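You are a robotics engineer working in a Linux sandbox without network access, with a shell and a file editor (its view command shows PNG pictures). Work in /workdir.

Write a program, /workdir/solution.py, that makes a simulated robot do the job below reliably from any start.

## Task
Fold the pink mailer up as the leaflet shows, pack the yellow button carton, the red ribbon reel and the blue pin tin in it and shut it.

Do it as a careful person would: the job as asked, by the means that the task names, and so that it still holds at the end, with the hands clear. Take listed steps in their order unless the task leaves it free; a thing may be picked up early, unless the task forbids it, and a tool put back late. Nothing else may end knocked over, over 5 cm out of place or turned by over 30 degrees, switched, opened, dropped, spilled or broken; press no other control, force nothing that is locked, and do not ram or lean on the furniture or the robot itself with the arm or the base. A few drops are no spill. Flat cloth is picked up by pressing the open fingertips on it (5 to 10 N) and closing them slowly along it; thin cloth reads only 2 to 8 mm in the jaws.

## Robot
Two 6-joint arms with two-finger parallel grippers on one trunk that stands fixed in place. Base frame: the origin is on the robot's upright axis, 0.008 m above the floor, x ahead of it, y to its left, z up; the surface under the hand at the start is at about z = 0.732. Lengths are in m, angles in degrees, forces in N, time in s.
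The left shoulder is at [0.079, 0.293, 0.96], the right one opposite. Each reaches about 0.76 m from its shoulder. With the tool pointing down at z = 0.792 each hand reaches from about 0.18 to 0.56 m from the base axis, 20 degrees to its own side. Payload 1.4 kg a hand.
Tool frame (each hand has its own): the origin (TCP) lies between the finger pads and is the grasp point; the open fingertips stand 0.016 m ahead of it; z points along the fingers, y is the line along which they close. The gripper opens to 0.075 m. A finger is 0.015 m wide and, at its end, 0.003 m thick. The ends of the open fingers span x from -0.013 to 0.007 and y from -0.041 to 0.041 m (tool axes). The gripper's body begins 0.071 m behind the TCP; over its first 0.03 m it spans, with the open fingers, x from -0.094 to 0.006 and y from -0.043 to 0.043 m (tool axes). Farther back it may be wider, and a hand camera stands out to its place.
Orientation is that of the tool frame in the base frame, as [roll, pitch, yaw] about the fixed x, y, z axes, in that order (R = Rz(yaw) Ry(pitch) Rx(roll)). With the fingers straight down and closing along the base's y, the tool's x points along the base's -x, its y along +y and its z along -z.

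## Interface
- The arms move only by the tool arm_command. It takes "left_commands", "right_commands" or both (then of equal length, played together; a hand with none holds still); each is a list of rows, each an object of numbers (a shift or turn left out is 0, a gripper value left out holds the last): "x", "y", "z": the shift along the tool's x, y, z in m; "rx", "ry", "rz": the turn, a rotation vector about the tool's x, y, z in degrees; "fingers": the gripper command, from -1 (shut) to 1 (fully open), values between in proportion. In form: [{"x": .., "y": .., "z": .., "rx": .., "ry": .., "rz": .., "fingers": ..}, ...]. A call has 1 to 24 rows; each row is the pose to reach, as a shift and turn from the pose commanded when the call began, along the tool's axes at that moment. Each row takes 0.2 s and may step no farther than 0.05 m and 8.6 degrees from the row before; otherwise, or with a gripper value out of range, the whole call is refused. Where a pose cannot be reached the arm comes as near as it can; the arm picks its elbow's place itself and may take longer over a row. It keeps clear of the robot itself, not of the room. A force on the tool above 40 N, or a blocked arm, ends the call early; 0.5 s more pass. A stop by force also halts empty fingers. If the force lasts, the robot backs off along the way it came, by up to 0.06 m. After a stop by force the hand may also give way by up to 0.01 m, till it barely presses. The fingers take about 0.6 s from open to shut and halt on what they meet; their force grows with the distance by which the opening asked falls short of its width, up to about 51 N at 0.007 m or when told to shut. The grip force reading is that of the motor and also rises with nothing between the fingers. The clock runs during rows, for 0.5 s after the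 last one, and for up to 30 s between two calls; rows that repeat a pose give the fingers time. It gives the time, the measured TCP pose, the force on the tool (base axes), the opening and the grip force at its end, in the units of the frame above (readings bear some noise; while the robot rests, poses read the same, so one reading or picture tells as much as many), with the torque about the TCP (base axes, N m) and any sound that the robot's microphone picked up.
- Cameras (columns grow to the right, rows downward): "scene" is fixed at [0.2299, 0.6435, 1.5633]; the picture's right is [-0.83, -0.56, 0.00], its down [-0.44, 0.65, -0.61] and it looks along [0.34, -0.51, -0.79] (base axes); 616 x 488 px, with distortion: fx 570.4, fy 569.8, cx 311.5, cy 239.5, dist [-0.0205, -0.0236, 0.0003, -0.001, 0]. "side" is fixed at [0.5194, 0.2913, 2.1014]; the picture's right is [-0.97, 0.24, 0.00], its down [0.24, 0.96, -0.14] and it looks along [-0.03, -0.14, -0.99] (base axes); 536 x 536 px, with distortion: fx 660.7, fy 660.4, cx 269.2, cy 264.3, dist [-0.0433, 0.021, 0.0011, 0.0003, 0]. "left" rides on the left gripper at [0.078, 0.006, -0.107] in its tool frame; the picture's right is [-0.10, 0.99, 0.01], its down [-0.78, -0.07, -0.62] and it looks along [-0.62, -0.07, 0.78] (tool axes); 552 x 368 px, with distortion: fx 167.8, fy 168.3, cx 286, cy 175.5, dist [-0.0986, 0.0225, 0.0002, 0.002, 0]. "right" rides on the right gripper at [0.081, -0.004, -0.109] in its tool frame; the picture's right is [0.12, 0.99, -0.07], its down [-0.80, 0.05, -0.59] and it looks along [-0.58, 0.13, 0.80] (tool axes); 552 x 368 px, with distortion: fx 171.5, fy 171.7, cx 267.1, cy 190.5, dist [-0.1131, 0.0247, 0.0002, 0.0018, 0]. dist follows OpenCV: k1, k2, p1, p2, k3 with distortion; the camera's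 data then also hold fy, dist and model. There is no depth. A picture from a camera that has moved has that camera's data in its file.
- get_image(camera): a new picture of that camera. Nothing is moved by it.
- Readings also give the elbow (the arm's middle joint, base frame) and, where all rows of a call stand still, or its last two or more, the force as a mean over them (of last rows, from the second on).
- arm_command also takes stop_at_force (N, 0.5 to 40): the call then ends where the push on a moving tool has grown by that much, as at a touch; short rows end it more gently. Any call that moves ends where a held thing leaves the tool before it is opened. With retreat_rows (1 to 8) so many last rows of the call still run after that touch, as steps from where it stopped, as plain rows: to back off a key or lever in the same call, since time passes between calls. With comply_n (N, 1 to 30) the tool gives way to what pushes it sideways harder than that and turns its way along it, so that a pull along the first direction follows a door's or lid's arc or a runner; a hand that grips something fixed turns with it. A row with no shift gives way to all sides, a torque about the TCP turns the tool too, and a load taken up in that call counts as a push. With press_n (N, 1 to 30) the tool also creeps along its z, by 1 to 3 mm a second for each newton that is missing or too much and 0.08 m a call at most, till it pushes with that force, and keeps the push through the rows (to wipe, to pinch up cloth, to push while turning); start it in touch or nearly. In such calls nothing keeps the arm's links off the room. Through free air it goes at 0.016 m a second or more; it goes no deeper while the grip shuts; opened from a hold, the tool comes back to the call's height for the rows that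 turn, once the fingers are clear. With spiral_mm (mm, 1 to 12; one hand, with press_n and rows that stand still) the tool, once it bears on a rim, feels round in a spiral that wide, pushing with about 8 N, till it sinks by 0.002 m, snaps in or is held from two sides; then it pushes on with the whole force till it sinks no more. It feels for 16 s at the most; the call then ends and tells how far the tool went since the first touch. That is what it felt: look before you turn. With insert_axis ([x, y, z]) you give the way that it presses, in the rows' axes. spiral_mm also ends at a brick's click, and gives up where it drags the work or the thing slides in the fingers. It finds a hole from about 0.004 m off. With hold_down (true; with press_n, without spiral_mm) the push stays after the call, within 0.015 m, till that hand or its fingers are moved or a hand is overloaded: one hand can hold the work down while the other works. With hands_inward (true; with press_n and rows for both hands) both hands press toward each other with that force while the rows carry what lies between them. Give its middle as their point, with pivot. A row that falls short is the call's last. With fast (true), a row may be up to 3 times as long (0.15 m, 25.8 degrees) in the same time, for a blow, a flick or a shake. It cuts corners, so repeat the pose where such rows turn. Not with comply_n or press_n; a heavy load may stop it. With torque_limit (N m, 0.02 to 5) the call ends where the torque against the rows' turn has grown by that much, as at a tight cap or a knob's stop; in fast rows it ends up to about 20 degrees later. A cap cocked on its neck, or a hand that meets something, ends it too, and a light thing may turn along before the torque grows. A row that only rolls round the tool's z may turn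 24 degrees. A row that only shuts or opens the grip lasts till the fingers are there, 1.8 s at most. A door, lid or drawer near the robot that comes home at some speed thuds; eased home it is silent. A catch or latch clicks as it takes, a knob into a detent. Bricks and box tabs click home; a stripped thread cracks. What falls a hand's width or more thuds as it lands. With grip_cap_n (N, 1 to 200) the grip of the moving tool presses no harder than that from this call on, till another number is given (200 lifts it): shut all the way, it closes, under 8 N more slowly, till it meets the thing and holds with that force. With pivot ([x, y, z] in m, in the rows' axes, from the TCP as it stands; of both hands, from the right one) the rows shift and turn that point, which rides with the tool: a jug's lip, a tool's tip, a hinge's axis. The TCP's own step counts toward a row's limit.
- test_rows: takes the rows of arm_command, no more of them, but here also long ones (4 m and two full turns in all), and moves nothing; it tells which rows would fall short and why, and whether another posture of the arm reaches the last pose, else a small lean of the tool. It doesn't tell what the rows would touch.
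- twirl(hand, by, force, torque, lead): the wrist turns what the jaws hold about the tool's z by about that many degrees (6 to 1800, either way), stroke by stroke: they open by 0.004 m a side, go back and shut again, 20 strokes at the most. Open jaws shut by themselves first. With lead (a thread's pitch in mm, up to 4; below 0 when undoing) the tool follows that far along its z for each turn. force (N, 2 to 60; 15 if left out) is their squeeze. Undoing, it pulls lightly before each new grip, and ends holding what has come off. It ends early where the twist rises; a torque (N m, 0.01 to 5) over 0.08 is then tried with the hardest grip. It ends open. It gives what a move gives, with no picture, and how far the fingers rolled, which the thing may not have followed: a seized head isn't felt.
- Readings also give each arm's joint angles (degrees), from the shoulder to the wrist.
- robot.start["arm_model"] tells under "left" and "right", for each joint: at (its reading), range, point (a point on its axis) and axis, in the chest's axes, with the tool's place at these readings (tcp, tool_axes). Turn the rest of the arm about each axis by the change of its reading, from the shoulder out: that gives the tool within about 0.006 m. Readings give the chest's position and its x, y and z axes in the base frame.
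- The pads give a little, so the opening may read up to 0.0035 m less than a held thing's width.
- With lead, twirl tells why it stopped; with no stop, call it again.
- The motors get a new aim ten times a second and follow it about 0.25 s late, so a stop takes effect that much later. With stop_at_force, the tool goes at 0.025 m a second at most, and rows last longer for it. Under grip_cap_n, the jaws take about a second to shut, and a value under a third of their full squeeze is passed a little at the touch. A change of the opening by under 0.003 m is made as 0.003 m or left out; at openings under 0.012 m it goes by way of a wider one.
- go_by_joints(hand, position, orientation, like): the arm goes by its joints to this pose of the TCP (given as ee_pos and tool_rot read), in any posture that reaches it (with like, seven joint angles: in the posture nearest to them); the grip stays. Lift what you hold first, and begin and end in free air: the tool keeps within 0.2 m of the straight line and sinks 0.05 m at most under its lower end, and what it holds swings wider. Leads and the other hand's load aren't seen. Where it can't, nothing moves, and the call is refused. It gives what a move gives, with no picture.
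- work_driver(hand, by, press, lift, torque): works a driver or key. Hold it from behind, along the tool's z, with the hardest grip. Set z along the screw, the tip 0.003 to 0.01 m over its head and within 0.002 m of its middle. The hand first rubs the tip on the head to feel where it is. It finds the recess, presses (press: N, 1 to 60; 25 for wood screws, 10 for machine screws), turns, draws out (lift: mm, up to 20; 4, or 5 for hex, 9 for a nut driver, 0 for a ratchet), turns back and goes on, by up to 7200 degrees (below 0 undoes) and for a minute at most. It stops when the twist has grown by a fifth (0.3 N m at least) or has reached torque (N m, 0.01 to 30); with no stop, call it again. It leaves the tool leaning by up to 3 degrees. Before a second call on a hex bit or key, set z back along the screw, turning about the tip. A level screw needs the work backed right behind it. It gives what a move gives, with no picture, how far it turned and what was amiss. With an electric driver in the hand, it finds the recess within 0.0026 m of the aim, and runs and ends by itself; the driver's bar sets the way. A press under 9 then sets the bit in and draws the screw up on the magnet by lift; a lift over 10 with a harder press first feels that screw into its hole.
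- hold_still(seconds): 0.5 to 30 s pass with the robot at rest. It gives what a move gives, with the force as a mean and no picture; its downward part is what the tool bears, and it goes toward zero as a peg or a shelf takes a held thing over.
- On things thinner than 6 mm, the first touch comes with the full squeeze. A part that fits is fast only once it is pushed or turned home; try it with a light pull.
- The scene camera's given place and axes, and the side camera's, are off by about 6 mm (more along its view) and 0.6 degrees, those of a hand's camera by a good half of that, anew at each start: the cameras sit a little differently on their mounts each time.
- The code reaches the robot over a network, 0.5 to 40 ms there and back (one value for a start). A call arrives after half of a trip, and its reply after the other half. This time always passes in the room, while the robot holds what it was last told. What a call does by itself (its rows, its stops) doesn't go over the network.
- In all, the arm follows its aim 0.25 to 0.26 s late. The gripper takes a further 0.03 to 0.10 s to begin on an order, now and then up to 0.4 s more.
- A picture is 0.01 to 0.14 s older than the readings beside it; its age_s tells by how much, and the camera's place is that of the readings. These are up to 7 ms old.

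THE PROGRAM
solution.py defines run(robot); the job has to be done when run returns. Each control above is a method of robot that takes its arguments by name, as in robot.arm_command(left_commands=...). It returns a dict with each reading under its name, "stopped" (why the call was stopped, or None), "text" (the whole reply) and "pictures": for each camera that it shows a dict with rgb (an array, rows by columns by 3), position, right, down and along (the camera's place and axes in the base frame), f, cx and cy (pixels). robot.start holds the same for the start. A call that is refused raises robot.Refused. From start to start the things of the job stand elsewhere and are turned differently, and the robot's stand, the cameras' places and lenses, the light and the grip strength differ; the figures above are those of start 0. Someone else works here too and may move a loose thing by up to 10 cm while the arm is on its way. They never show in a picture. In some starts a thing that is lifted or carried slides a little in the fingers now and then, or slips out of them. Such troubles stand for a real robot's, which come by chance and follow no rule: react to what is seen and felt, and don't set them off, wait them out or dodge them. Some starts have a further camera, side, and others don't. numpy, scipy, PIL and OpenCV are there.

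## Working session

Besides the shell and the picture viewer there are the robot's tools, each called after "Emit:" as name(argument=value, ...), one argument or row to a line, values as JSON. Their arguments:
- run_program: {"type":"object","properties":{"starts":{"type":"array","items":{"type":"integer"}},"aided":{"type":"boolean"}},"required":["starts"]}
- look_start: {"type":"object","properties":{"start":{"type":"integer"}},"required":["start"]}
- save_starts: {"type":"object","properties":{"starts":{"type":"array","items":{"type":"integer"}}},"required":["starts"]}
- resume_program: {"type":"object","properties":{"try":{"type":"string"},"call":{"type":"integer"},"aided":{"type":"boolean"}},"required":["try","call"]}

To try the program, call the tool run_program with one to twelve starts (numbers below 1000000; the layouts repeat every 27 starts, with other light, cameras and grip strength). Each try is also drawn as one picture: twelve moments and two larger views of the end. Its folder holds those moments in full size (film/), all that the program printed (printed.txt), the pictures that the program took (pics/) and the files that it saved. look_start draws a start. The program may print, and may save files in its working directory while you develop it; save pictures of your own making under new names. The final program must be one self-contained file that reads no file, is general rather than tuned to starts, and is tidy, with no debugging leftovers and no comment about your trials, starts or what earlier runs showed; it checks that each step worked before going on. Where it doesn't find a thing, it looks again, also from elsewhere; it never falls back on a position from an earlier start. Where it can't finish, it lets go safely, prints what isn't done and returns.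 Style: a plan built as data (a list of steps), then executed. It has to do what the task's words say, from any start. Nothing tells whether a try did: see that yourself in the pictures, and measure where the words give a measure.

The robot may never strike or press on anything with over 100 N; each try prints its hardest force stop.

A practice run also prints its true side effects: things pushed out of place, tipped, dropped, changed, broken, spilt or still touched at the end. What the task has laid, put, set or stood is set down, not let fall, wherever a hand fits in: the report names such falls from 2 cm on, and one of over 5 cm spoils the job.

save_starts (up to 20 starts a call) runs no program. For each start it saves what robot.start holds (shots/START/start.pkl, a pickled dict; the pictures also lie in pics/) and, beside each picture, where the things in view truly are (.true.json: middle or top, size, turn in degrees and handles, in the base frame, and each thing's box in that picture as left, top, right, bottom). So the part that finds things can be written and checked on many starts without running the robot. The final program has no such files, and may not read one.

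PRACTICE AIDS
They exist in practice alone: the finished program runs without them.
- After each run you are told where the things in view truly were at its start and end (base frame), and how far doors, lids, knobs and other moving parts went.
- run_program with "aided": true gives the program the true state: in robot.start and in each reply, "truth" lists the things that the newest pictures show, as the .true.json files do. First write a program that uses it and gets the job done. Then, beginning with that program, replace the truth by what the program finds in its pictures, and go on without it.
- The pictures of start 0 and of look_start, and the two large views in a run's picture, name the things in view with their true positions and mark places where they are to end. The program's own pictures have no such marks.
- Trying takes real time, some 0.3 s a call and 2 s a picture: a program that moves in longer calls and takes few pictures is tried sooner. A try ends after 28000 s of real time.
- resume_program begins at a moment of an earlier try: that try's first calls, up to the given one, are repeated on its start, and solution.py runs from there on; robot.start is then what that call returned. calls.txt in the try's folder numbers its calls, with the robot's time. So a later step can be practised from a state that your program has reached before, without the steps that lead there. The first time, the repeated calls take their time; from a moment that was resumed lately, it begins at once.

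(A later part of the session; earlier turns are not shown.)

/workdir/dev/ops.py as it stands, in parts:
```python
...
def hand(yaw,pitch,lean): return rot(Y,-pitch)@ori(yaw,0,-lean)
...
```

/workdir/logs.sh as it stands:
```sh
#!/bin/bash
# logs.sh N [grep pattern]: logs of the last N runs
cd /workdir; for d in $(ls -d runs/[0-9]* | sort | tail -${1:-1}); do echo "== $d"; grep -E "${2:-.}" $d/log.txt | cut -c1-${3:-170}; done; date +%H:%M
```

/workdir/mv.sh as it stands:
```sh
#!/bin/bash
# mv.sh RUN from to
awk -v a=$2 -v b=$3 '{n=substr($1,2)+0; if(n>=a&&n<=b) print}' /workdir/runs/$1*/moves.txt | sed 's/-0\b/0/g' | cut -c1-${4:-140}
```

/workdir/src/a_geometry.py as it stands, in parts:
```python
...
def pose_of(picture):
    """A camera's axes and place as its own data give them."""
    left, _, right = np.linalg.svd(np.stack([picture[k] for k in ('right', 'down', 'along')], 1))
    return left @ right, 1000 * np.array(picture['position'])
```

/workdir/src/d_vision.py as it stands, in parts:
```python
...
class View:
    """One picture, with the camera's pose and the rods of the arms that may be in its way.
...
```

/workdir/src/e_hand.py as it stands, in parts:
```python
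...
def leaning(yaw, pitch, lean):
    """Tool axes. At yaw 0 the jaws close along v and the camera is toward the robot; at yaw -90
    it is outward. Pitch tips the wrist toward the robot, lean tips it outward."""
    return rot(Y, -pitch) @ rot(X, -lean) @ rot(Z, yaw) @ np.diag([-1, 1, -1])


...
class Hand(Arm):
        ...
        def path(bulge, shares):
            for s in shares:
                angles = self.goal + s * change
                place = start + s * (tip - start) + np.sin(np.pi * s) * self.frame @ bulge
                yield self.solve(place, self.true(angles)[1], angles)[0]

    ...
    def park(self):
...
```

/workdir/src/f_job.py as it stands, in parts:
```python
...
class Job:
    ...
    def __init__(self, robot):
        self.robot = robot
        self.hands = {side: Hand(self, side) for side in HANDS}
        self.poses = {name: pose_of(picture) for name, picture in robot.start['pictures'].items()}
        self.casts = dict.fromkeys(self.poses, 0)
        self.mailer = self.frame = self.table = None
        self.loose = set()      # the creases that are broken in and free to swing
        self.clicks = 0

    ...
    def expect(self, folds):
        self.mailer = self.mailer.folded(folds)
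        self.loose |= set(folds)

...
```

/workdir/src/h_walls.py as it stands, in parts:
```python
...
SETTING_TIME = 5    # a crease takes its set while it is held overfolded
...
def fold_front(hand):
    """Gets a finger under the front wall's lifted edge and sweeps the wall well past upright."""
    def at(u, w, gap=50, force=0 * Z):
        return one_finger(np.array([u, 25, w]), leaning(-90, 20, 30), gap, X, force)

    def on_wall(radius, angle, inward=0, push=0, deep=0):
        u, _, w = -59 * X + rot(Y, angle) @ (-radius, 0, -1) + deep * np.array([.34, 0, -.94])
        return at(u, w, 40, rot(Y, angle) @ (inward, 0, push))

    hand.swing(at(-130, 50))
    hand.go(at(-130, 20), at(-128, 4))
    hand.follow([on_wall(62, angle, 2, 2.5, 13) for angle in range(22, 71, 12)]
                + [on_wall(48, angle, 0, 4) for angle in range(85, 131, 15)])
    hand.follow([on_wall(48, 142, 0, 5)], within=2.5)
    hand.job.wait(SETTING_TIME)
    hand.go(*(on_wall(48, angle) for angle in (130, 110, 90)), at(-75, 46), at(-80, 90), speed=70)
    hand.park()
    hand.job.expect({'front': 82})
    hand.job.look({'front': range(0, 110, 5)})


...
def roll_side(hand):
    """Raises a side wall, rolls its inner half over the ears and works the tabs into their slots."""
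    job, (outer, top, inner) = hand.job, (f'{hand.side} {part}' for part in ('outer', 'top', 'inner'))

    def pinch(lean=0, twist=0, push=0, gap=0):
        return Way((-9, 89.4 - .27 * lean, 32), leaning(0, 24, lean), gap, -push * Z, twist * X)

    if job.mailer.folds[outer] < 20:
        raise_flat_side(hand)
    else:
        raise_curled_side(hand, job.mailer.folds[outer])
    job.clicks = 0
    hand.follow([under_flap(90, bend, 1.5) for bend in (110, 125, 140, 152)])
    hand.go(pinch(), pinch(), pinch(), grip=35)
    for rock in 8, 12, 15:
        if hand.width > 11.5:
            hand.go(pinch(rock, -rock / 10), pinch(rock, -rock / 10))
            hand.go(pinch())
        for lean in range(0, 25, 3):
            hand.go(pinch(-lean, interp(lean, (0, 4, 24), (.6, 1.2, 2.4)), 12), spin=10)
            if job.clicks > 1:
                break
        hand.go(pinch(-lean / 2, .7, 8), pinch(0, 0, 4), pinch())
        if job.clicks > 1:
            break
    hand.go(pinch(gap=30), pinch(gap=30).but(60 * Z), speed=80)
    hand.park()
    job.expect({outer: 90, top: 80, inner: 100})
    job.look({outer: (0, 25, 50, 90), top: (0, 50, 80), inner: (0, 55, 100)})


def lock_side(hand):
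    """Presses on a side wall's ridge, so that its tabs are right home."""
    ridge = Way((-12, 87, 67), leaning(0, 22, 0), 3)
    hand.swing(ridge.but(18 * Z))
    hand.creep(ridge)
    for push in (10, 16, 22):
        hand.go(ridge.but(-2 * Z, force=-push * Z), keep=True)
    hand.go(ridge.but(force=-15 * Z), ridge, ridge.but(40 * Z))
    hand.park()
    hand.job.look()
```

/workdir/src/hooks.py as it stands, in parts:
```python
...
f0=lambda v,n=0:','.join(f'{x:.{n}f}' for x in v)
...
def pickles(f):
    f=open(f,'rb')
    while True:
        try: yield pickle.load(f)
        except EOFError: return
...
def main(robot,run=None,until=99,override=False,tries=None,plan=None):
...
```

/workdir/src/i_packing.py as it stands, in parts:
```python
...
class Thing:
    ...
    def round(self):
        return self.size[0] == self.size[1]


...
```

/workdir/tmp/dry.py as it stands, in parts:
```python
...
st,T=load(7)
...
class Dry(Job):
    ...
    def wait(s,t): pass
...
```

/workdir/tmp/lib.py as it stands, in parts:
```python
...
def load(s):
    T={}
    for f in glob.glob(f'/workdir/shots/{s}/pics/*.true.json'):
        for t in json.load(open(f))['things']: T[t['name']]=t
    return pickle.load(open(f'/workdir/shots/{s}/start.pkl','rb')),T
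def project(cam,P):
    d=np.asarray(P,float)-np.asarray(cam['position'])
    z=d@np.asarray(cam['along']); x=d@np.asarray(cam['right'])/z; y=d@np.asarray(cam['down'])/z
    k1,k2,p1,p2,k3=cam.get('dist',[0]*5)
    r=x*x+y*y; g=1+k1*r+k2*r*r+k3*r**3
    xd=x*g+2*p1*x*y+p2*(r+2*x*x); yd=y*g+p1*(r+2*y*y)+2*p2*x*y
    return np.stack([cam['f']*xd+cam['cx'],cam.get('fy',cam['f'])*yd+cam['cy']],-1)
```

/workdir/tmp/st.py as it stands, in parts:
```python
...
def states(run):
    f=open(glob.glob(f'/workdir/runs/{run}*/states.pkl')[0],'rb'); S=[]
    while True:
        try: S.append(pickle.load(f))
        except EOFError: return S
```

View /workdir/tmp/a.png

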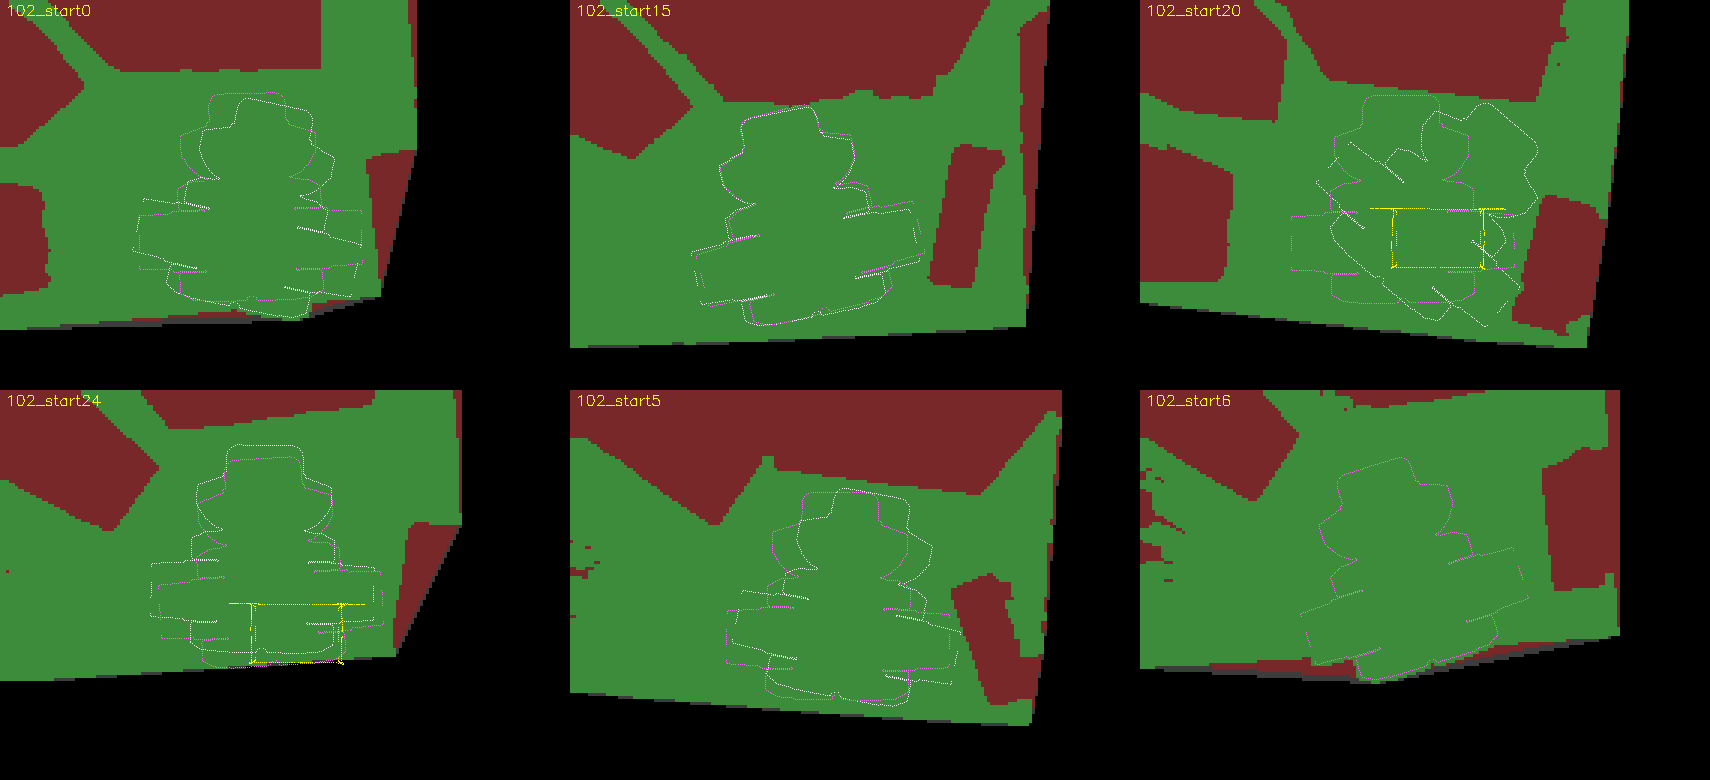

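```bash
cd /workdir && cat tmp/lib.py | head -30; cat > tmp/t1.py <<'E'
import sys; sys.path[:0]=['/workdir/src','/workdir/tmp']
from lib import load
from z_plan import *
for s in range(27):
    try: st,T=load(s)
    except Exception as e: print(s,'none'); continue
    m=T['pink mailer']; l=T.get('mailer leaflet'); t=T.get('washing tub'); b=T.get('notions board')
    f=lambda t: t and f"{t['centre'][0]*1000:.0f},{t['centre'][1]*1000:.0f},{t['yaw']+90:.0f}"
    print(s,'M',f(m),'L',f(l),'T',f(t),'B',f(b), l and round((l['centre'][0]-m['centre'][0])*1000))
print(l,t,b)
E
python3 tmp/t1.py; OMP_NUM_THREADS=1 python3 tmp/dry.py 2 15 "product((315,335,355,385),(170,),(0,15))"
```

```text
import json,glob,pickle,numpy as np,cv2
def load(s):
    T={}
    for f in glob.glob(f'/workdir/shots/{s}/pics/*.true.json'):
        for t in json.load(open(f))['things']: T[t['name']]=t
    return pickle.load(open(f'/workdir/shots/{s}/start.pkl','rb')),T
def project(cam,P):
    d=np.asarray(P,float)-np.asarray(cam['position'])
    z=d@np.asarray(cam['along']); x=d@np.asarray(cam['right'])/z; y=d@np.asarray(cam['down'])/z
    k1,k2,p1,p2,k3=cam.get('dist',[0]*5)
    r=x*x+y*y; g=1+k1*r+k2*r*r+k3*r**3
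    xd=x*g+2*p1*x*y+p2*(r+2*x*x); yd=y*g+p1*(r+2*y*y)+2*p2*x*y
    return np.stack([cam['f']*xd+cam['cx'],cam.get('fy',cam['f'])*yd+cam['cy']],-1)
0 M 378,192,-12 L None T None B 429,-112,7 None
1 M 348,169,24 L None T None B 483,-120,186 None
2 M 405,257,31 L None T None B None None
3 M 313,127,23 L None T None B 359,-154,-25 None
4 M 410,110,-6 L None T None B 472,-235,3 None
5 M 387,133,-10 L None T None B 382,-157,200 None
6 M 451,136,17 L None T None B None None
7 M 348,94,11 L None T None B 373,-232,3 None
8 M 358,214,-21 L None T None B 389,-67,3 None
9 M 430,134,3 L None T None B None None
10 M 402,138,-14 L None T None B 421,-147,28 None
11 M 331,151,-1 L None T None B None None
12 M 373,41,16 L None T None B None None
13 M 364,246,-3 L None T None B 409,-105,12 None
14 M 328,175,11 L None T None B 421,-108,1 None
15 M 366,208,11 L None T None B 443,-107,-10 None
16 M 389,140,6 L None T None B 419,-164,0 None
17 M 374,52,25 L None T None B None None
18 M 429,195,-11 L None T None B None None
19 M 379,203,-12 L None T None B 506,-58,16 None
20 M 413,133,-41 L None T None B 353,-135,-15 None
21 M 468,69,10 L None T None B 489,-210,-1 None
22 M 341,90,-21 L None T None B 419,-224,0 None
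23 M 468,202,30 L None T None B None None
24 M 472,167,-1 L None T None B None None
25 M 401,124,-4 L None T None B None None
26 M 465,47,-13 L None T None B None None
None None None
{2: 'lift_front', 3: 'fold_front', 4: 'lift_back', 5: 'fold_back', 6: 'fold_ear', 7: 'fold_ear', 8: 'fold_ear', 9: 'fold_ear', 10: 'straighten_back', 11: 'roll_side', 12: 'lock_side', 13: 'roll_side', 14: 'lock_side'}
(315, 170, 0) 2:lT-5 3:rT-36 8:rJ6-3 9:rJ6-11 11:lT-11 13:rT-12,arms-13
(315, 170, 15) 2:lT-12 3:rT-17 4:lT+3 7:lT-34 8:lT-32 10:lT-32 11:lT-27,the left hand is caught on something+0 12:lT-5 13:lT+3,arms-2,rT+3
(335, 170, 0) 3:rT-18 5:lJ4-3 9:rJ6-9 13:arms-9
(335, 170, 15) 3:rT-3 7:lT-18 8:lT-15 10:lT-13 11:lT-18,arms-2 13:arms+0
(355, 170, 0) 3:rT+0 5:lJ4-5 9:rJ6-7 10:lJ4-4 13:arms-5
(355, 170, 15) 7:lT+1 8:rJ-4 11:lT-27,arms+0 13:arms+3
(385, 170, 0) 5:lJ-4,lJ4-8 9:rJ6-5 10:lJ4-6 13:arms-1,rJ4-4
(385, 170, 15) 8:rJ-9 11:lT-8,arms+3 13:arms+6
```

```bash
cd /workdir && grep -h -o "mailer leaflet middle \[[^]]*\], turned [-0-9.]*" -r runs/*/*.txt 2>/dev/null | sort | uniq -c | head; cat > tmp/top.py <<'E'
import sys; sys.path[:0]=['/workdir/src','/workdir/tmp']
from lib import load
from z_plan import *
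ims=[]
for s in map(int,sys.argv[1:]):
    st,T=load(s); p=st['pictures']['scene']; v=View(p,pose_of(p),(1,1),np.zeros((1,7)))
    z=T['pink mailer']['centre'][2]*1000
    x,y=np.mgrid[900:150:-3,650:-350:-3]; q=v.project(np.stack([x,y,0*x+z],-1).astype(float))
    im=cv2.remap(p['rgb'][...,::-1].copy(),np.float32(q),None,1)
    for X_ in (300,400,500,600,700): cv2.line(im,(0,(900-X_)//3),(333,(900-X_)//3),(255,255,0) if X_!=700 else (0,0,255),1)
    cv2.putText(im,str(s),(5,18),0,.6,(0,255,255),2); ims.append(im)
ims+=[0*im]*(-len(ims)%4)
cv2.imwrite('tmp/a.png',np.vstack([np.hstack(ims[i:i+4]) for i in range(0,len(ims),4)]))
E
python3 tmp/top.py 1 3 7 8 11 13 14 15 17 19 22 2
```

```text
(no output)
```

View /workdir/tmp/a.png

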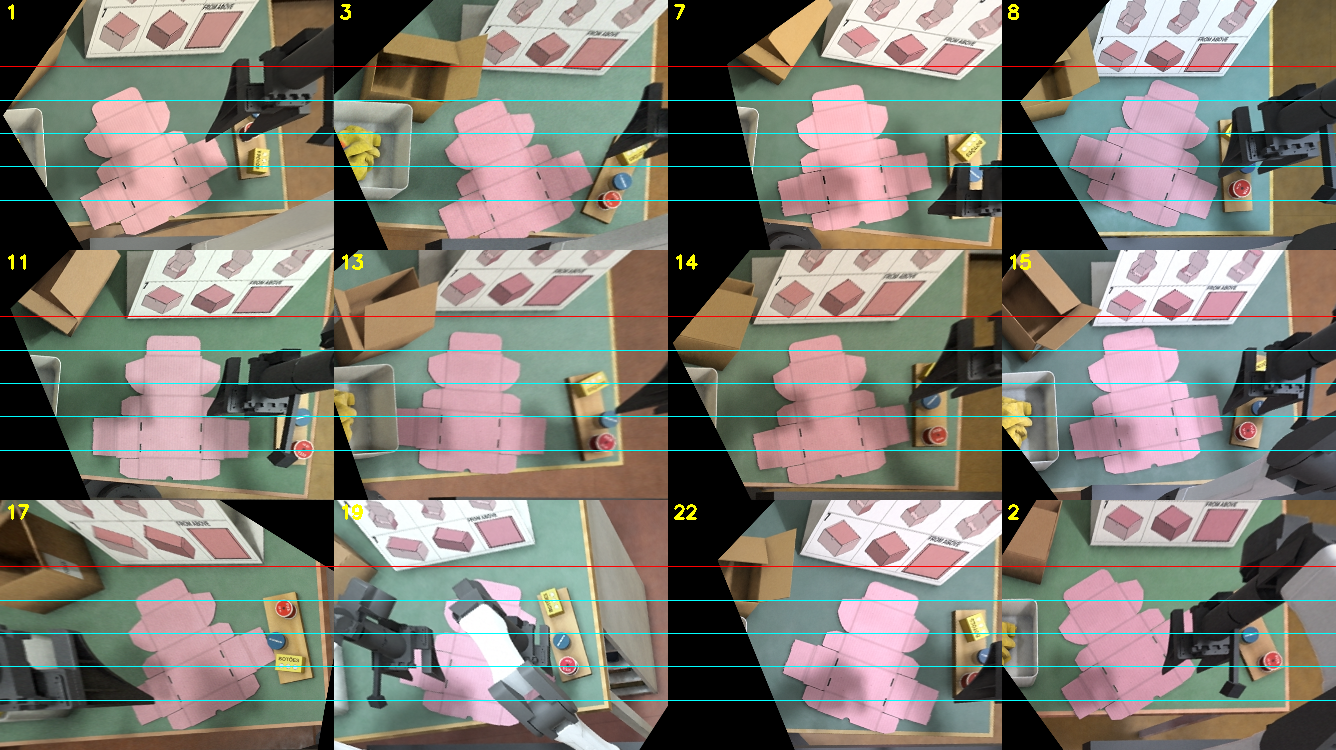

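```bash
cd /workdir && ./mv.sh 102_start0 378 411 | sed 's/ c[-0-9,]* / /'; echo; ./mv.sh 102_start24 420 436 | sed 's/ c[-0-9,]* / /'
```

```text
#378 raise_flat_side:188 l -15,140,93 e-3,-5,-1 f-1,1,0 g1 Louter=48 Ltop=28
#379 raise_flat_side:188 l -16,143,92 e-4,-3,-2 f-1,2,1 g1 Ltop=26
#380 raise_flat_side:188 l -12,120,103 e0,3,-1 f0,-1,0 g1 Louter=62 Ltop=24
#381 raise_flat_side:188 l -9,92,104 e2,0,1 f1,0,-1 g12 Lbear=87 Lfear=89 Louter=80
#382 raise_flat_side:188 l -8,80,95 e1,1,2 f1,-1,-2 g33 Lbear=92 Louter=90 Ltop=28
#383 raise_flat_side:188 l -6,77,83 e2,-3,3 f0,1,-3 g54 Linner=13 Ltop=42
#384 raise_flat_side:188 l -6,84,69 e1,-1,1 f0,0,-2 g72 Louter=88 Ltop=61
#385 raise_flat_side:188 l -6,83,59 e2,0,1 f1,0,-3 g72 back=77 Linner=23 Ltop=68
#386 roll_side:215 l -7,78,51 e2,1,2 f1,0,-4 g57 Linner=47 Ltop=61
#387 roll_side:215 l -9,78,39 e1,1,-2 f-1,2,-1 g47 Lbear=89 Linner=73 Ltop=58
#388 roll_side:215 l -10,77,36 e1,0,2 f0,3,-3 g35 Linner=84 Ltop=56
#389 roll_side:215 l -9,79,32 e2,-2,3 f1,3,-4 g28 Linner=98 Ltop=52
#390 roll_side:216 l -9,84,32 e0,-6,0 f0,2,1 g15 Linner=116 Ltop=51
#391 roll_side:219 l -9,83,33 e0,-4,1 f0,-1,0 g14 back=80 Ltop=52
#392 roll_side:220 l -9,86,32 e0,-3,0 f0,1,0 g9 Linner=123 Louter=90 Ltop=55
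#393 roll_side:222 l -12,87,31 e-3,-2,-1 f0,5,-11 g8 Ltop=56
#394 roll_side:222 l -11,89,31 e-2,-1,-1 f0,2,-12 g9 Ltop=58
#395 roll_side:222 l -12,90,31 e-3,-1,-1 f-1,1,-12 g10 Linner=120 Ltop=60
#396 roll_side:222 l -11,90,31 e-2,-2,-1 f-1,1,-12 g11 Linner=117 Ltop=63
#397 roll_side:222 l -11,92,31 e-2,-1,-1 f-1,2,-12 g13 Linner=114 Ltop=66
#398 roll_side:222 l -12,93,31 e-3,0,-1 f-1,3,-11 g15 back=82 Ltop=68
#399 roll_side:222 l -12,94,32 e-3,0,0 f-1,4,-12 g17 Linner=111 Ltop=69
#400 roll_side:222 l -12,95,32 e-3,0,0 f-2,4,-11 g19 
#401 roll_side:222 l -12,96,33 e-3,0,1 f-2,5,-11 g20 Ltop=71
#402 roll_side:225 l -9,87,31 e0,-3,-1 f0,2,1 g8 Linner=120 Ltop=60
#403 roll_side:222 l -11,88,30 e-2,-2,-2 f-1,2,-10 g8 
#404 roll_side:222 l -12,89,30 e-3,-1,-2 f-1,1,-11 g9 Linner=117 Ltop=62
#405 roll_side:222 l -12,90,30 e-3,-1,-2 f-1,1,-11 g10 Linner=114 Ltop=66
#406 roll_side:222 l -12,90,30 e-3,-2,-2 f-1,2,-11 g12 Linner=109 Ltop=72
#407 roll_side:222 l -12,92,30 e-3,-1,-2 f-2,1,-11 g13 Linner=104 Ltop=77
#408 roll_side:222 l -12,93,30 e-3,-1,-2 f-2,2,-10 g15 Linner=101 Ltop=80
#409 roll_side:225 l -10,87,30 e-1,-2,-2 f-1,2,3 g9 back=87 Linner=111 Ltop=69
#410 roll_side:228 l -5,85,96 e4,-4,4 f0,0,-2 g30 Lbear=86 Linner=70 Louter=52 Ltop=43
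#411 roll_side:229 l 0,194,131 e0,4,1 f0,-1,-1 g0 back=80

#420 raise_flat_side:188 l -14,94,101 e-3,1,-2 f0,-1,0 g12 Lbear=88 Louter=85
#421 raise_flat_side:188 l -12,82,94 e-2,2,1 f1,-2,-2 g33 Linner=13 Louter=90 Ltop=21
#422 raise_flat_side:188 l -10,79,82 e-2,-2,1 f1,-1,-3 g54 Ltop=40
#423 raise_flat_side:188 l -6,81,68 e1,-3,0 f0,0,-2 g73 Lbear=92 Ltop=58
#424 raise_flat_side:188 l -6,80,60 e1,-3,2 f0,1,-3 g73 Linner=19 Ltop=67
#425 roll_side:215 l -8,74,52 e1,-2,3 f1,1,-3 g56 Lbear=101 Linner=24 Ltop=76
#426 roll_side:215 l -7,79,39 e3,2,-2 f0,2,-1 g47 Lbear=89 Linner=62 Louter=87 Ltop=70
#427 roll_side:215 l -8,79,34 e3,1,0 f0,2,-1 g35 Linner=69 Ltop=77
#428 roll_side:215 l -9,82,31 e3,1,2 f0,2,-1 g28 Linner=76 Ltop=78
#429 roll_side:216 l -9,86,31 e0,-4,-1 f0,2,1 g9 Linner=111 Louter=90 Ltop=69
#430 roll_side:222 l -11,87,31 e-2,-3,-1 f0,2,-12 g9 
#431 roll_side:222 l -11,88,30 e-2,-2,-2 f0,3,-12 g9 Linner=108 Ltop=72
#432 roll_side:222 l -12,89,30 e-3,-2,-2 f-1,2,-11 g10 Linner=105 Ltop=76
#433 roll_side:222 l -12,90,30 e-3,-2,-2 f-1,2,-11 g12 Linner=101 Ltop=80
#434 roll_side:225 l -9,86,30 e0,-4,-2 f-1,1,2 g9 back=87
#435 roll_side:228 l -6,88,93 e3,-1,1 f0,-1,0 g30 
#436 roll_side:229 l 0,191,130 e0,1,0 f0,0,0 g0 
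```

```bash
cd /workdir && ./mv.sh 102_start20 737 795; cat > tmp/inbox.py <<'E'
import sys; sys.path[:0]=['/workdir/src']
from hooks import *
for f in sorted(glob.glob(f'/workdir/runs/{sys.argv[1]}*/states.pkl')):
  for d in pickles(f):
    T=d['spy']['T']; m=T['pink mailer']; out=[]
    for th in THINGS:
        t=T[th.name]; p=(np.array(t['centre'])-m['centre'])@rot(Z,m['yaw']+90)*1000
        if abs(p[1])<95: out.append(f"{th.name.split()[-1]} {f0(p)} y{(t['yaw']-m['yaw'])%180:.0f} t{t.get('tilt',0)} s{f0(np.array(t['size'])*1000)}")
    if len(out)==3 or len(sys.argv)>2 and out: print(f.split('/')[-2],d['i'],*out); 
    if len(out)==3 and len(sys.argv)<3: break
E
python3 tmp/inbox.py 102_start2 a
```

```text
#737 bend_tuck:42 l 73,119,242 e2,1,-1 f0,0,0 g40 c0,1,0,0 
#738 bend_tuck:43 l 69,53,199 e0,-3,-1 f0,1,1 g40 c0,1,0,0 lid=-2
#739 bend_tuck:44 l 70,52,199 e1,-4,-1 f-1,2,1 g2 c0,1,0,0 lid=-4
#740 bend_tuck:47 l 83,49,172 e-5,-7,2 f5,4,-1 g2 c3,-1,0,-1 back=84 lid=-15 tuck=100
#742 bend_tuck:49 l 11,121,205 e3,3,-1 f-3,-1,3 g24 c3,-1,0,-1 back=89 tuck=59
#743 bend_tuck:50 l -2,189,129 e-2,-1,-1 f0,1,1 g0 c3,-1,0,-1 
#748 hold:17 r -57,98,97 e3,-1,4 f0,-1,-1 g32 c-2,-1,0,1 
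#749 hold:17 r -2,191,129 e-2,1,-1 f0,0,0 g0 c-2,-1,0,1 
#754 lower_lid:68 l -55,120,169 e-1,0,-1 f0,-1,0 g0 c-2,1,0,1 
#755 lower_lid:69 r 91,95,234 e0,0,1 f0,0,0 g64 c-2,1,0,1 lid=-1
#760 lower_lid:71 l -13,32,148 e1,2,-2 f-1,-1,1 g0 c-2,1,0,0 
#761 lower_lid:72 r 91,3,210 e0,-2,5 f0,1,-1 g64 c-2,1,0,0 
#762 lower_lid:74 r 44,5,187 e-2,0,-1 f0,0,-1 g64 c-2,1,0,0 lid=4 tuck=68
#763 lower_lid:74 r 38,7,178 e0,2,-2 f0,0,-2 g64 c-2,1,0,-1 tuck=79
#764 lower_lid:74 r 37,7,169 e-2,2,-4 f0,0,-3 g64 c-2,1,0,-1 tuck=91
#765 lower_lid:74 r 39,8,158 e-1,3,-7 f1,0,-2 g64 c-2,1,0,-1 lid=8 tuck=104
#766 lower_lid:74 r 40,9,158 e0,4,-8 f1,0,-1 g64 c-2,1,0,-1 
#767 lower_lid:74 r 42,5,165 e2,0,-1 f1,0,-1 g64 c-2,1,0,-1 lid=4 tuck=101
#768 lower_lid:75 l -45,1,51 e21,-7,21 f1,0,-5 g0 c-2,-1,0,0 tuck=98
#769 lower_lid:76 r 18,2,161 e-5,-3,4 f0,-1,-2 g48 c-2,-1,0,0 lid=9
#770 lower_lid:76 r 20,3,161 e-4,-2,4 f0,0,-2 g42 c-2,-1,0,0 
#771 lower_lid:76 r 20,3,160 e-4,-2,3 f1,0,-3 g42 c-2,-1,0,0 tuck=101
#772 lower_lid:76 r 20,3,158 e-3,-2,1 f1,0,-2 g42 c-2,-1,0,0 
#773 lower_lid:76 r 19,4,148 e9,-1,4 f0,0,-3 g45 c-2,-1,0,0 lid=12 tuck=114
#774 lower_lid:76 r 17,3,148 e8,-2,4 f-1,0,-3 g45 c-2,-1,0,0 
#775 lower_lid:76 r 16,3,148 e6,-2,3 f-2,0,-3 g45 c-2,-1,0,0 
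#776 lower_lid:76 r 15,3,148 e6,-2,3 f-2,0,-3 g45 c-2,-1,0,0 
#777 lower_lid:76 r 2,4,139 e4,-1,8 f-1,0,-5 g45 c-2,-1,0,0 lid=23 tuck=111
#778 lower_lid:76 r -3,3,131 e-1,-2,-1 f-1,1,-3 g45 c-2,-1,0,0 lid=29 tuck=114
#779 lower_lid:76 r -13,3,115 e-1,-2,-4 f0,1,-2 g45 c-2,-1,0,0 lid=40 tuck=117
#780 lower_lid:76 r -20,6,104 e0,1,-2 f0,1,-2 g45 c-2,-3,0,0 lid=50
#781 lower_lid:76 r -24,5,96 e3,0,4 f1,0,-3 g45 c-2,-3,0,0 lid=54 tuck=121
#782 lower_lid:76 r -23,5,89 e7,0,13 f2,-2,-6 g45 c-2,-3,0,0 tuck=126
#783 lower_lid:76 r -24,4,88 e7,-1,12 f5,-5,-7 g45 c-2,-3,0,0 lid=57
#784 lower_lid:76 r -23,3,87 e8,-2,10 f3,-3,-7 g45 c-2,-3,0,0 
#785 lower_lid:76 r -23,3,86 e7,-2,10 f3,-2,-8 g45 c-2,-3,0,0 
#786 shut_lid:87 r -39,-1,92 e14,-6,14 f-3,-2,-9 g72 c-2,-3,0,-1 tuck=121
#787 shut_lid:89 r -34,-1,92 e28,-6,20 f-5,-2,-5 g72 c-2,-3,0,-1 
#788 shut_lid:89 r -33,-4,89 e36,-9,28 f-3,-2,-10 g72 c-2,-3,0,-1 
#789 shut_lid:89 r -36,-1,84 e33,-6,23 f-4,-2,-15 g72 c-2,-3,0,-1 
#791 shut_lid:91 r -33,96,174 e2,1,1 f0,-1,0 g72 c-2,-4,0,-1 lid=34 tuck=95
#792 shut_lid:92 l -84,139,99 e2,1,-1 f-1,1,2 g0 c-52,49,0,-11 lid=30 tuck=73
#793 shut_lid:93 l -1,189,130 e-1,-1,0 f0,0,0 g0 c-52,49,0,-11 
#794 shut_lid:94 r 0,190,128 e0,0,-2 f-1,-1,1 g25 c-52,49,0,-11 
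102_start20 17 carton 7,-51,10 y84 t0 s70,44,17
102_start20 18 carton 7,-52,10 y84 t0 s70,44,17 reel 22,41,9 y171 t0 s50,50,16
102_start20 19 carton 7,-55,10 y86 t0 s70,44,17 reel 22,41,9 y171 t0 s50,50,16 tin -10,0,10 y150 t0 s44,44,17
102_start20 20 carton 7,-55,10 y86 t0 s70,44,17 reel 22,42,9 y171 t0 s50,50,16 tin -10,0,10 y150 t0 s44,44,17
102_start20 21 carton 8,-56,10 y87 t0 s70,44,17 reel 21,41,9 y172 t0 s50,50,16 tin -10,-1,10 y151 t0 s44,44,17
102_start20 22 carton 7,-56,10 y86 t0 s70,44,17 reel 22,41,9 y171 t0 s50,50,16 tin -10,-0,10 y150 t0 s44,44,17
102_start24 17 carton 0,-49,9 y85 t0 s72,45,16
102_start24 18 carton 1,-49,9 y85 t0 s72,45,16 reel 14,47,10 y114 t0 s49,49,17
102_start24 19 carton 1,-58,9 y89 t0 s72,45,16 reel 15,48,10 y114 t0 s49,49,17 tin -13,-3,9 y1 t0 s48,48,16
102_start24 20 carton 0,-58,9 y89 t0 s72,45,16 reel 15,48,10 y114 t0 s49,49,17 tin -13,-3,9 y1 t0 s48,48,16
102_start24 21 carton 0,-59,9 y89 t0 s72,45,16 reel 14,47,10 y114 t0 s49,49,17 tin -14,-4,9 y1 t0 s48,48,16
102_start24 22 carton 0,-58,9 y89 t0 s72,45,16 reel 15,48,10 y114 t0 s49,49,17 tin -14,-3,9 y1 t0 s48,48,16
```

```bash
cd /workdir && for r in 102_start20 102_start24 100_start12 099_start7; do echo $r; grep -E "lock_side:(237|239)" runs/$r/moves.txt | sed 's/-0\b/0/g' | awk 'NR%4==1||NR%4==0||/top/' | cut -c1-100; done; grep -E "pack:(178|179|181|182) " runs/102_start2[04]/moves.txt | cut -d: -f2- | sed 's/-0\b/0/g' | cut -c1-100
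```

```text
102_start20
#464 lock_side:237 l -12,87,84 e0,0,-1 f0,0,0 g2 c-1,1,0,0 
102_start24
#441 lock_side:237 l -11,86,84 e1,-1,-1 f0,0,1 g2 c-2,0,0,-1 
100_start12
#483 lock_side:237 l -12,88,73 e0,1,0 f0,-1,0 g2 c0,0,0,0 
#486 lock_side:239 l -15,90,62 e-3,3,-3 f0,0,-15 g2 c0,0,0,0 
#487 lock_side:239 l -18,92,60 e-6,5,-5 f0,1,-20 g2 c0,0,0,0 Linner=101 Ltop=79
#558 lock_side:239 r -14,88,64 e-2,1,-1 f0,0,-9 g2 c0,0,0,-1 
#559 lock_side:239 r -15,89,62 e-3,2,-3 f0,0,-14 g2 c0,0,0,-1 Rinner=92 Rtop=87
#560 lock_side:239 r -19,90,59 e-7,3,-6 f-1,1,-19 g2 c0,0,0,-1 Rinner=89 Rtop=91
099_start7
#580 pack:178 r 15,253,10 e-1,1,-3 f0,1,1 g43 c-2,0,0,0 
#610 pack:178 r -127,204,13 e0,0,-1 f0,0,0 g49 c-1,0,0,0 
#640 pack:178 r -51,213,12 e0,1,0 f0,0,0 g43 c-2,0,0,1 
#546 pack:178 r 17,232,11 e5,1,5 f1,1,-1 g45 c-2,0,0,0 
#576 pack:178 r 88,240,13 e0,-1,-1 f0,1,1 g48 c-1,-1,0,-1 
#606 pack:178 r 171,279,12 e0,0,-1 f0,1,1 g48 c-4,0,0,-1 
```

```bash
cd /workdir && for r in 102_start20 102_start24 099_start7; do echo $r; grep -E "lock_side" runs/$r/moves.txt | sed 's/-0\b/0/g' | awk 'NR%8>=3&&NR%8<=6' | cut -c1-100; done; grep -E "pack:(18[5-9]|19[0-9]) " runs/102_start2[04]/moves.txt | cut -d: -f2- | sed 's/-0\b/0/g' | awk '$2!="pack:189"&&$2!="pack:191"' | cut -c1-100
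```

```text
102_start20
#466 lock_side:238 l -11,87,68 e1,0,1 f0,0,0 g2 c-1,1,0,0 
#467 lock_side:240 l -14,86,63 e-2,-1,-2 f0,1,-8 g2 c-1,1,0,0 
#468 lock_side:240 l -16,86,61 e-4,-1,-4 f-1,2,-12 g2 c-1,1,0,0 
#469 lock_side:240 l -19,86,59 e-7,-1,-6 f-1,3,-17 g2 c-1,1,0,0 
#534 lock_side:238 r -12,88,67 e0,1,0 f0,0,0 g2 c0,0,0,0 
#535 lock_side:240 r -14,87,63 e-2,0,-2 f1,0,-10 g2 c0,0,0,0 
#536 lock_side:240 r -15,88,61 e-3,1,-4 f1,1,-15 g2 c0,0,0,0 Rinner=90 Rtop=89
#537 lock_side:240 r -18,89,58 e-6,2,-7 f1,1,-20 g2 c0,0,0,0 Rtop=91
102_start24
#443 lock_side:238 l -11,87,67 e1,0,0 f0,0,0 g2 c-2,0,0,-1 
#444 lock_side:240 l -13,87,64 e-1,0,-1 f0,0,-10 g2 c-2,0,0,-1 
#445 lock_side:240 l -14,88,63 e-2,1,-2 f0,1,-15 g2 c-2,0,0,-1 Linner=95 Ltop=84
#446 lock_side:240 l -18,89,59 e-6,2,-6 f-1,1,-19 g2 c-2,0,0,-1 Linner=92 Ltop=88
#513 lock_side:238 r -13,88,66 e-1,1,-1 f0,0,1 g2 c0,-1,0,-1 
#514 lock_side:240 r -13,88,65 e-1,1,0 f0,0,-10 g2 c0,-1,0,-1 Rinner=95 Rtop=84
#515 lock_side:240 r -14,88,62 e-2,1,-3 f0,0,-15 g2 c0,-1,0,-1 Rinner=90 Rtop=89
#516 lock_side:240 r -17,90,58 e-5,3,-7 f0,1,-20 g2 c0,-1,0,-1 Rtop=92
099_start7
#588 pack:187 r 4,53,35 e-1,0,0 f0,0,0 g43 c-2,0,0,0 
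#589 pack:187 r 4,54,26 e1,1,-1 f0,0,0 g43 c-2,0,0,0 
#591 pack:190 r -6,50,105 e0,-2,2 f0,0,0 g20 c-6,-5,0,2 
#597 pack:193 r -1,192,128 e-1,2,-2 f0,-1,1 g0 c-1,0,0,1 
#618 pack:187 r 24,-48,35 e-1,1,0 f0,0,0 g49 c-1,0,0,0 lid=0
#619 pack:187 r 24,-51,28 e0,0,1 f0,0,0 g49 c-1,0,0,0 
#621 pack:190 r 15,-53,106 e2,-2,3 f0,0,0 g20 c-1,3,0,-1 
#627 pack:193 r 0,190,130 e0,0,0 f0,0,0 g0 c-2,0,0,1 
#648 pack:187 r -12,-1,31 e-1,1,-1 f0,0,0 g43 c-2,0,0,0 
#649 pack:187 r -11,-4,25 e0,0,1 f0,0,0 g43 c-2,0,0,0 
#651 pack:190 r -19,-6,103 e3,-2,3 f0,0,-1 g20 c-2,-1,0,0 
#657 pack:193 r 0,190,130 e0,0,0 f0,0,0 g0 c-1,0,0,1 
#554 pack:187 r 2,54,32 e-3,1,-2 f0,0,1 g45 c-2,-3,0,0 
#555 pack:187 r 3,54,27 e-1,1,0 f0,0,0 g45 c-2,-3,0,0 
#557 pack:190 r -6,49,105 e0,-4,2 f0,1,0 g20 c-5,-7,0,1 
#563 pack:193 r 0,191,128 e0,1,-2 f0,0,1 g0 c0,-1,0,0 
#584 pack:187 r 23,-48,33 e-2,1,-2 f0,0,0 g48 c2,0,0,0 
#585 pack:187 r 24,-51,28 e0,0,1 f0,0,0 g48 c2,0,0,0 
#587 pack:190 r 16,-54,108 e3,-3,5 f0,0,-1 g20 c1,3,0,-2 
#593 pack:193 r 0,191,129 e0,1,-1 f0,0,0 g0 c-1,-1,0,0 
#615 pack:187 r -13,-1,30 e-2,1,-2 f0,0,0 g48 c-2,-1,0,0 
#616 pack:187 r -11,-4,25 e1,0,1 f0,0,0 g48 c-2,-1,0,0 
#618 pack:190 r -19,-8,104 e2,-4,3 f0,0,-1 g20 c-1,2,0,0 
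#624 pack:193 r 0,191,130 e0,1,0 f0,0,0 g0 c-1,0,0,0 
```

```bash
cd /workdir && python3 - <<'E'
p='src/h_walls.py'; s=open(p).read()
old=s[s.index("    for rock in 8, 12, 15:"):s.index("    hand.park()\n    job.expect({outer: 90")]
new='''    for rock in 8, 12, 15:
        hand.go(pinch(0, 0, 4), pinch())
        if hand.width > 11.5:
            hand.go(pinch(rock, -rock / 10), pinch(rock, -rock / 10))
            hand.go(pinch())
        for lean in range(0, 25, 3):
            hand.go(rolled(lean), spin=10)
            if job.clicks > 1:
                break
        if job.clicks > 1:
            break
    hand.go(rolled(lean + 3), rolled(lean + 6), spin=10)
    job.wait(SETTING_TIME)
    for share in .65, .35, .1:
        hand.go(rolled(lean + 3, share), grip=35 * share)
    free = rolled(lean + 3, 0).but(gap=36)
    hand.go(free, pinch(gap=36), pinch(gap=36).but(60 * Z), speed=80, grip=35)
'''
s=s.replace(old,new)
s=s.replace('''    if job.mailer.folds[outer] < 20:
        raise_flat''','''    def rolled(lean, share=1):
        return pinch(-lean, share * interp(lean, (0, 4, 24), (.6, 1.2, 2.4)), share * 12)

    if job.mailer.folds[outer] < 20:
        raise_flat''')
s=s.replace("ridge = Way((-12, 87, 67), leaning(0, 22, 0), 3)","ridge = Way((-8, 90, 67), leaning(-90, 0, -3), 20)").replace("for push in (10, 16, 22):","for push in (12, 22, 30):")
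open(p,'w').write(s)
E
cat > solution.py <<'E'
import sys; sys.path[:0]=['/workdir/src']
import hooks
def run(robot): hooks.main(robot,'102',until=15,override=True,tries=1)
E
OMP_NUM_THREADS=1 python3 tmp/dry.py 11 15 "product((385,420),(30,180),(0,))"
```

```text
{11: 'roll_side', 12: 'lock_side', 13: 'roll_side', 14: 'lock_side'}
(385, 30, 0) 11:arms-6 13:arms-9
(385, 180, 0) 11:arms+6 13:arms-4,rJ-10 14:rJ-8
(420, 30, 0) 11:arms-6 13:arms-7
(420, 180, 0) 11:arms+7 13:rJ-14,arms+6 14:rJ-12
```

Emit:
resume_program(
  try="102_start0",
  call=362,
  aided=true,
)

```text
start 0: the program ran to its end; ended at 474 s after 66 calls; force stops 0; side effects: none; picture: runs/103_start0/film.png
truly, at the start (base frame, m): pink mailer middle [0.378, 0.192, 0.734], turned -102.0 degrees; yellow button carton middle [0.511, -0.102, 0.75], turned 46.0 degrees; pink mailer inside top [0.382, 0.191, 0.735], turned -102.0 degrees; red ribbon reel middle [0.351, -0.118, 0.749], turned 149.0 degrees; blue pin tin middle [0.424, -0.13, 0.749], turned 121.0 degrees; pink mailer front wall middle [0.29, 0.21, 0.734], turned to 0.0 degrees (shut 90.0, open 0.0); pink mailer right outer wall middle [0.352, 0.069, 0.734], turned to -0.0 degrees (shut 90.0, open 0.0); pink mailer back wall middle [0.467, 0.173, 0.734], turned to -0.0 degrees (shut 90.0, open 0.0); pink mailer right front ear middle [0.267, 0.096, 0.734], turned to -0.0 degrees (shut 90.0, open 0.0); pink mailer right wall top middle [0.345, 0.035, 0.734], turned to 0.0 degrees (shut 90.0, open 0.0); pink mailer right back ear middle [0.441, 0.06, 0.734], turned to 0.0 degrees (shut 90.0, open 0.0); pink mailer left outer wall middle [0.404, 0.314, 0.734], turned to -0.0 degrees (shut 90.0, open 0.0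); pink mailer right inner wall middle [0.338, 0.002, 0.734], turned to 0.0 degrees (shut 90.0, open 0.0); pink mailer left front ear middle [0.315, 0.324, 0.734], turned to -0.0 degrees (shut 90.0, open 0.0); notions board middle [0.429, -0.112, 0.737], turned -83.0 degrees; pink mailer left back ear middle [0.489, 0.287, 0.734], turned to 0.0 degrees (shut 90.0, open 0.0)
truly, at the end (base frame, m): pink mailer middle [0.396, 0.181, 0.734], turned -88.0 degrees; yellow button carton middle [0.508, -0.104, 0.75], turned 46.0 degrees; pink mailer inside top [0.4, 0.181, 0.735], turned -88.0 degrees; red ribbon reel middle [0.351, -0.118, 0.749], turned 149.0 degrees; blue pin tin middle [0.424, -0.13, 0.749], turned 121.0 degrees; pink mailer left lid wing middle [0.457, 0.289, 0.855], turned to 0.0 degrees (shut 90.0, open 0.0); pink mailer right lid wing middle [0.464, 0.078, 0.855], turned to 0.2 degrees (shut 90.0, open 0.0); pink mailer left wall top middle [0.392, 0.271, 0.797], turned to 79.0 degrees (shut 90.0, open 0.0); pink mailer right inner wall middle [0.403, -0.013, 0.735], turned to -0.0 degrees (shut 90.0, open 0.0); pink mailer right wall top middle [0.401, 0.021, 0.734], turned to 0.3 degrees (shut 90.0, open 0.0); pink mailer left outer wall middle [0.392, 0.275, 0.765], turned to 89.6 degrees (shut 90.0, open 0.0); pink mailer left inner wall middle [0.392, 0.268, 0.767], turned to 100.2 degrees (shut 90.0, open 0.0); pink mailer right back ear middle [0.433, 0.087, 0.765], turned to 78.0 degrees (shut 90.0, open 0.0); pink mailer right front ear middle [0.366, 0.089, 0.764], turned to 87.0 degrees (shut 90.0, open 0.0); pink mailer right outer wall middle [0.4, 0.056, 0.734], turned to 0.5 degrees (shut 90.0, open 0.0); notions board middle [0.429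, -0.112, 0.737], turned -83.0 degrees
truly, parts that move: pink mailer front wall turns from 90 (shut) to 0 (open) degrees: 0 at the start, 0 to 138.4 on the way, 89.9 at the end; pink mailer right outer wall turns from 90 (shut) to 0 (open) degrees: -0 at the start, -0 to 5 on the way, 0.5 at the end; pink mailer back wall turns from 90 (shut) to 0 (open) degrees: -0 at the start, -0 to 140.1 on the way, 87.7 at the end; pink mailer right front ear turns from 90 (shut) to 0 (open) degrees: -0 at the start, -7.4 to 149.5 on the way, 87 at the end; pink mailer right wall top turns from 90 (shut) to 0 (open) degrees: 0 at the start, 0 to 0.3 on the way, 0.3 at the end; pink mailer right back ear turns from 90 (shut) to 0 (open) degrees: 0 at the start, -8.5 to 142.7 on the way, 78 at the end; pink mailer left outer wall turns from 90 (shut) to 0 (open) degrees: -0 at the start, -0.2 to 90.5 on the way, 89.6 at the end; pink mailer right inner wall turns from 90 (shut) to 0 (open) degrees: 0 at the start, 0 to 0 on the way, -0 at the end
lock the left wall: stopped in row 1 (left hand): the arm was blocked; the commanded pose is now the measured one
```

```bash
cd /workdir && ./logs.sh 1 '\[|EXTRA|CRASH'; grep -E "roll_side|lock_side" runs/103*/moves.txt | sed 's/-0\b/0/g' | cut -c1-110
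```

```text
== runs/103_start0
#407 440s EXTRA {'heard': 'click, click'}
#418 454s [11] roll_side left ok 400,183,2 back=88 Louter=90 Lfear=90 Lbear=90 Ltop=79 Linner=100
#421 462s EXTRA {'the left forearm leant on something, up to 7 N': ''}
#422 463s EXTRA {'the left forearm leant on something, up to 15 N': '', 'stopped in row 1 (left hand)': 'the arm was blocked; the commanded pose is now the measured one'}
#422 463s [12] lock_side left FAIL Trouble('stopped in row 1 (left hand): the arm was blocked; the commanded pose is now the measured one')['lock_side:248', 'go:132', 'pl
#423 466s EXTRA {'the left forearm leant on something, up to 5 N': ''}
19:59
#384 roll_side:218 l -8,78,50 e1,2,1 f1,0,-3 g57 c2,-2,0,0 Lbear=93 Linner=47 Ltop=62
#385 roll_side:218 l -8,76,41 e2,0,0 f1,2,-3 g47 c2,-2,0,0 Lbear=89 Linner=69 Ltop=58
#386 roll_side:218 l -9,77,35 e3,0,1 f1,2,-3 g35 c2,-2,0,0 Linner=86 Louter=88 Ltop=55
#387 roll_side:218 l -9,79,33 e3,-2,4 f2,1,-6 g29 c2,-2,0,0 Linner=97 Ltop=52
#388 roll_side:219 l -8,83,33 e1,-6,1 f0,2,0 g17 c2,-2,0,0 Linner=114 Ltop=49
#389 roll_side:221 l -8,84,33 e1,-5,1 f0,1,0 g15 c2,-2,0,0 Ltop=50
#390 roll_side:223 l -9,84,33 e0,-4,1 f0,-1,-1 g13 c2,-2,0,0 back=80 Linner=121
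#391 roll_side:224 l -9,86,33 e0,-3,1 f0,0,0 g9 c2,-2,0,0 Ltop=54
#392 roll_side:226 l -12,89,31 e-3,0,-1 f0,3,-12 g8 c2,-2,0,0 Ltop=56
#393 roll_side:226 l -11,89,32 e-2,-2,0 f0,3,-13 g9 c2,-2,0,0 Ltop=59
#394 roll_side:226 l -11,90,32 e-2,-1,0 f-1,1,-12 g10 c2,-2,0,0 Ltop=60
#395 roll_side:226 l -11,91,32 e-2,-1,0 f-1,1,-12 g11 c2,-2,0,0 Linner=116 Ltop=64
#396 roll_side:226 l -11,92,31 e-2,-1,-1 f-2,1,-12 g13 c2,-2,0,0 Linner=113 Ltop=67
#397 roll_side:226 l -11,93,32 e-2,0,0 f-1,3,-12 g15 c2,-2,0,0 back=82 Ltop=68
#398 roll_side:226 l -11,94,32 e-2,0,0 f-1,4,-12 g17 c2,-2,0,0 Linner=110 Ltop=70
#399 roll_side:226 l -11,95,33 e-2,0,1 f-2,5,-11 g19 c2,-1,0,0 
#400 roll_side:226 l -11,95,34 e-2,0,2 f-2,5,-12 g20 c2,-1,0,0 Ltop=71
#401 roll_side:221 l -9,86,31 e0,-3,-1 f0,3,1 g8 c2,-1,0,0 Linner=120 Ltop=60
#402 roll_side:226 l -10,88,30 e-1,-2,-2 f0,3,-11 g8 c2,-1,0,0 
#403 roll_side:226 l -11,89,31 e-2,-1,-1 f0,3,-11 g9 c2,-1,0,0 Linner=117 Ltop=63
#404 roll_side:226 l -12,90,30 e-3,-1,-2 f-1,2,-11 g10 c2,-1,0,0 Linner=113 Ltop=67
#405 roll_side:226 l -11,91,31 e-2,-1,-1 f-1,1,-11 g12 c2,-1,0,0 Linner=108 Ltop=72
#406 roll_side:226 l -12,92,30 e-3,-1,-2 f-2,2,-11 g13 c2,-1,0,0 Linner=103 Ltop=77
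#407 roll_side:226 l -12,93,31 e-3,0,-1 f-2,2,-11 g15 c2,-1,0,0 Ltop=80
#408 roll_side:231 l -12,95,33 e-3,0,1 f-2,4,-11 g19 c2,-1,0,0 Linner=100
#410 roll_side:234 l -12,93,32 e-3,-1,0 f-1,4,-6 g17 c1,-1,0,0 back=86
#411 roll_side:234 l -11,92,32 e-2,-2,0 f-1,3,-3 g17 c1,-1,0,0 
#412 roll_side:234 l -11,92,32 e-2,-3,0 f0,1,-1 g17 c1,-1,0,0 
#413 roll_side:236 l -7,90,94 e2,0,2 f0,0,-1 g36 c1,-1,0,0 
#414 roll_side:237 l -1,191,132 e-1,1,2 f0,0,-2 g0 c1,-1,0,0 
#419 lock_side:245 l -8,89,83 e0,-1,-2 f0,1,1 g21 c-2,-1,0,0 
#420 lock_side:246 l 4,93,79 e10,-1,5 f-1,0,-2 g21 c-2,-1,0,0 
#421 lock_side:246 l 5,89,76 e13,-1,9 f-2,-2,-6 g21 c-2,-1,0,0 lid=0
#422 lock_side:248 l 26,77,68 e0,0,0 f0,0,0 g21 c-2,-1,0,0 lid=-3
```

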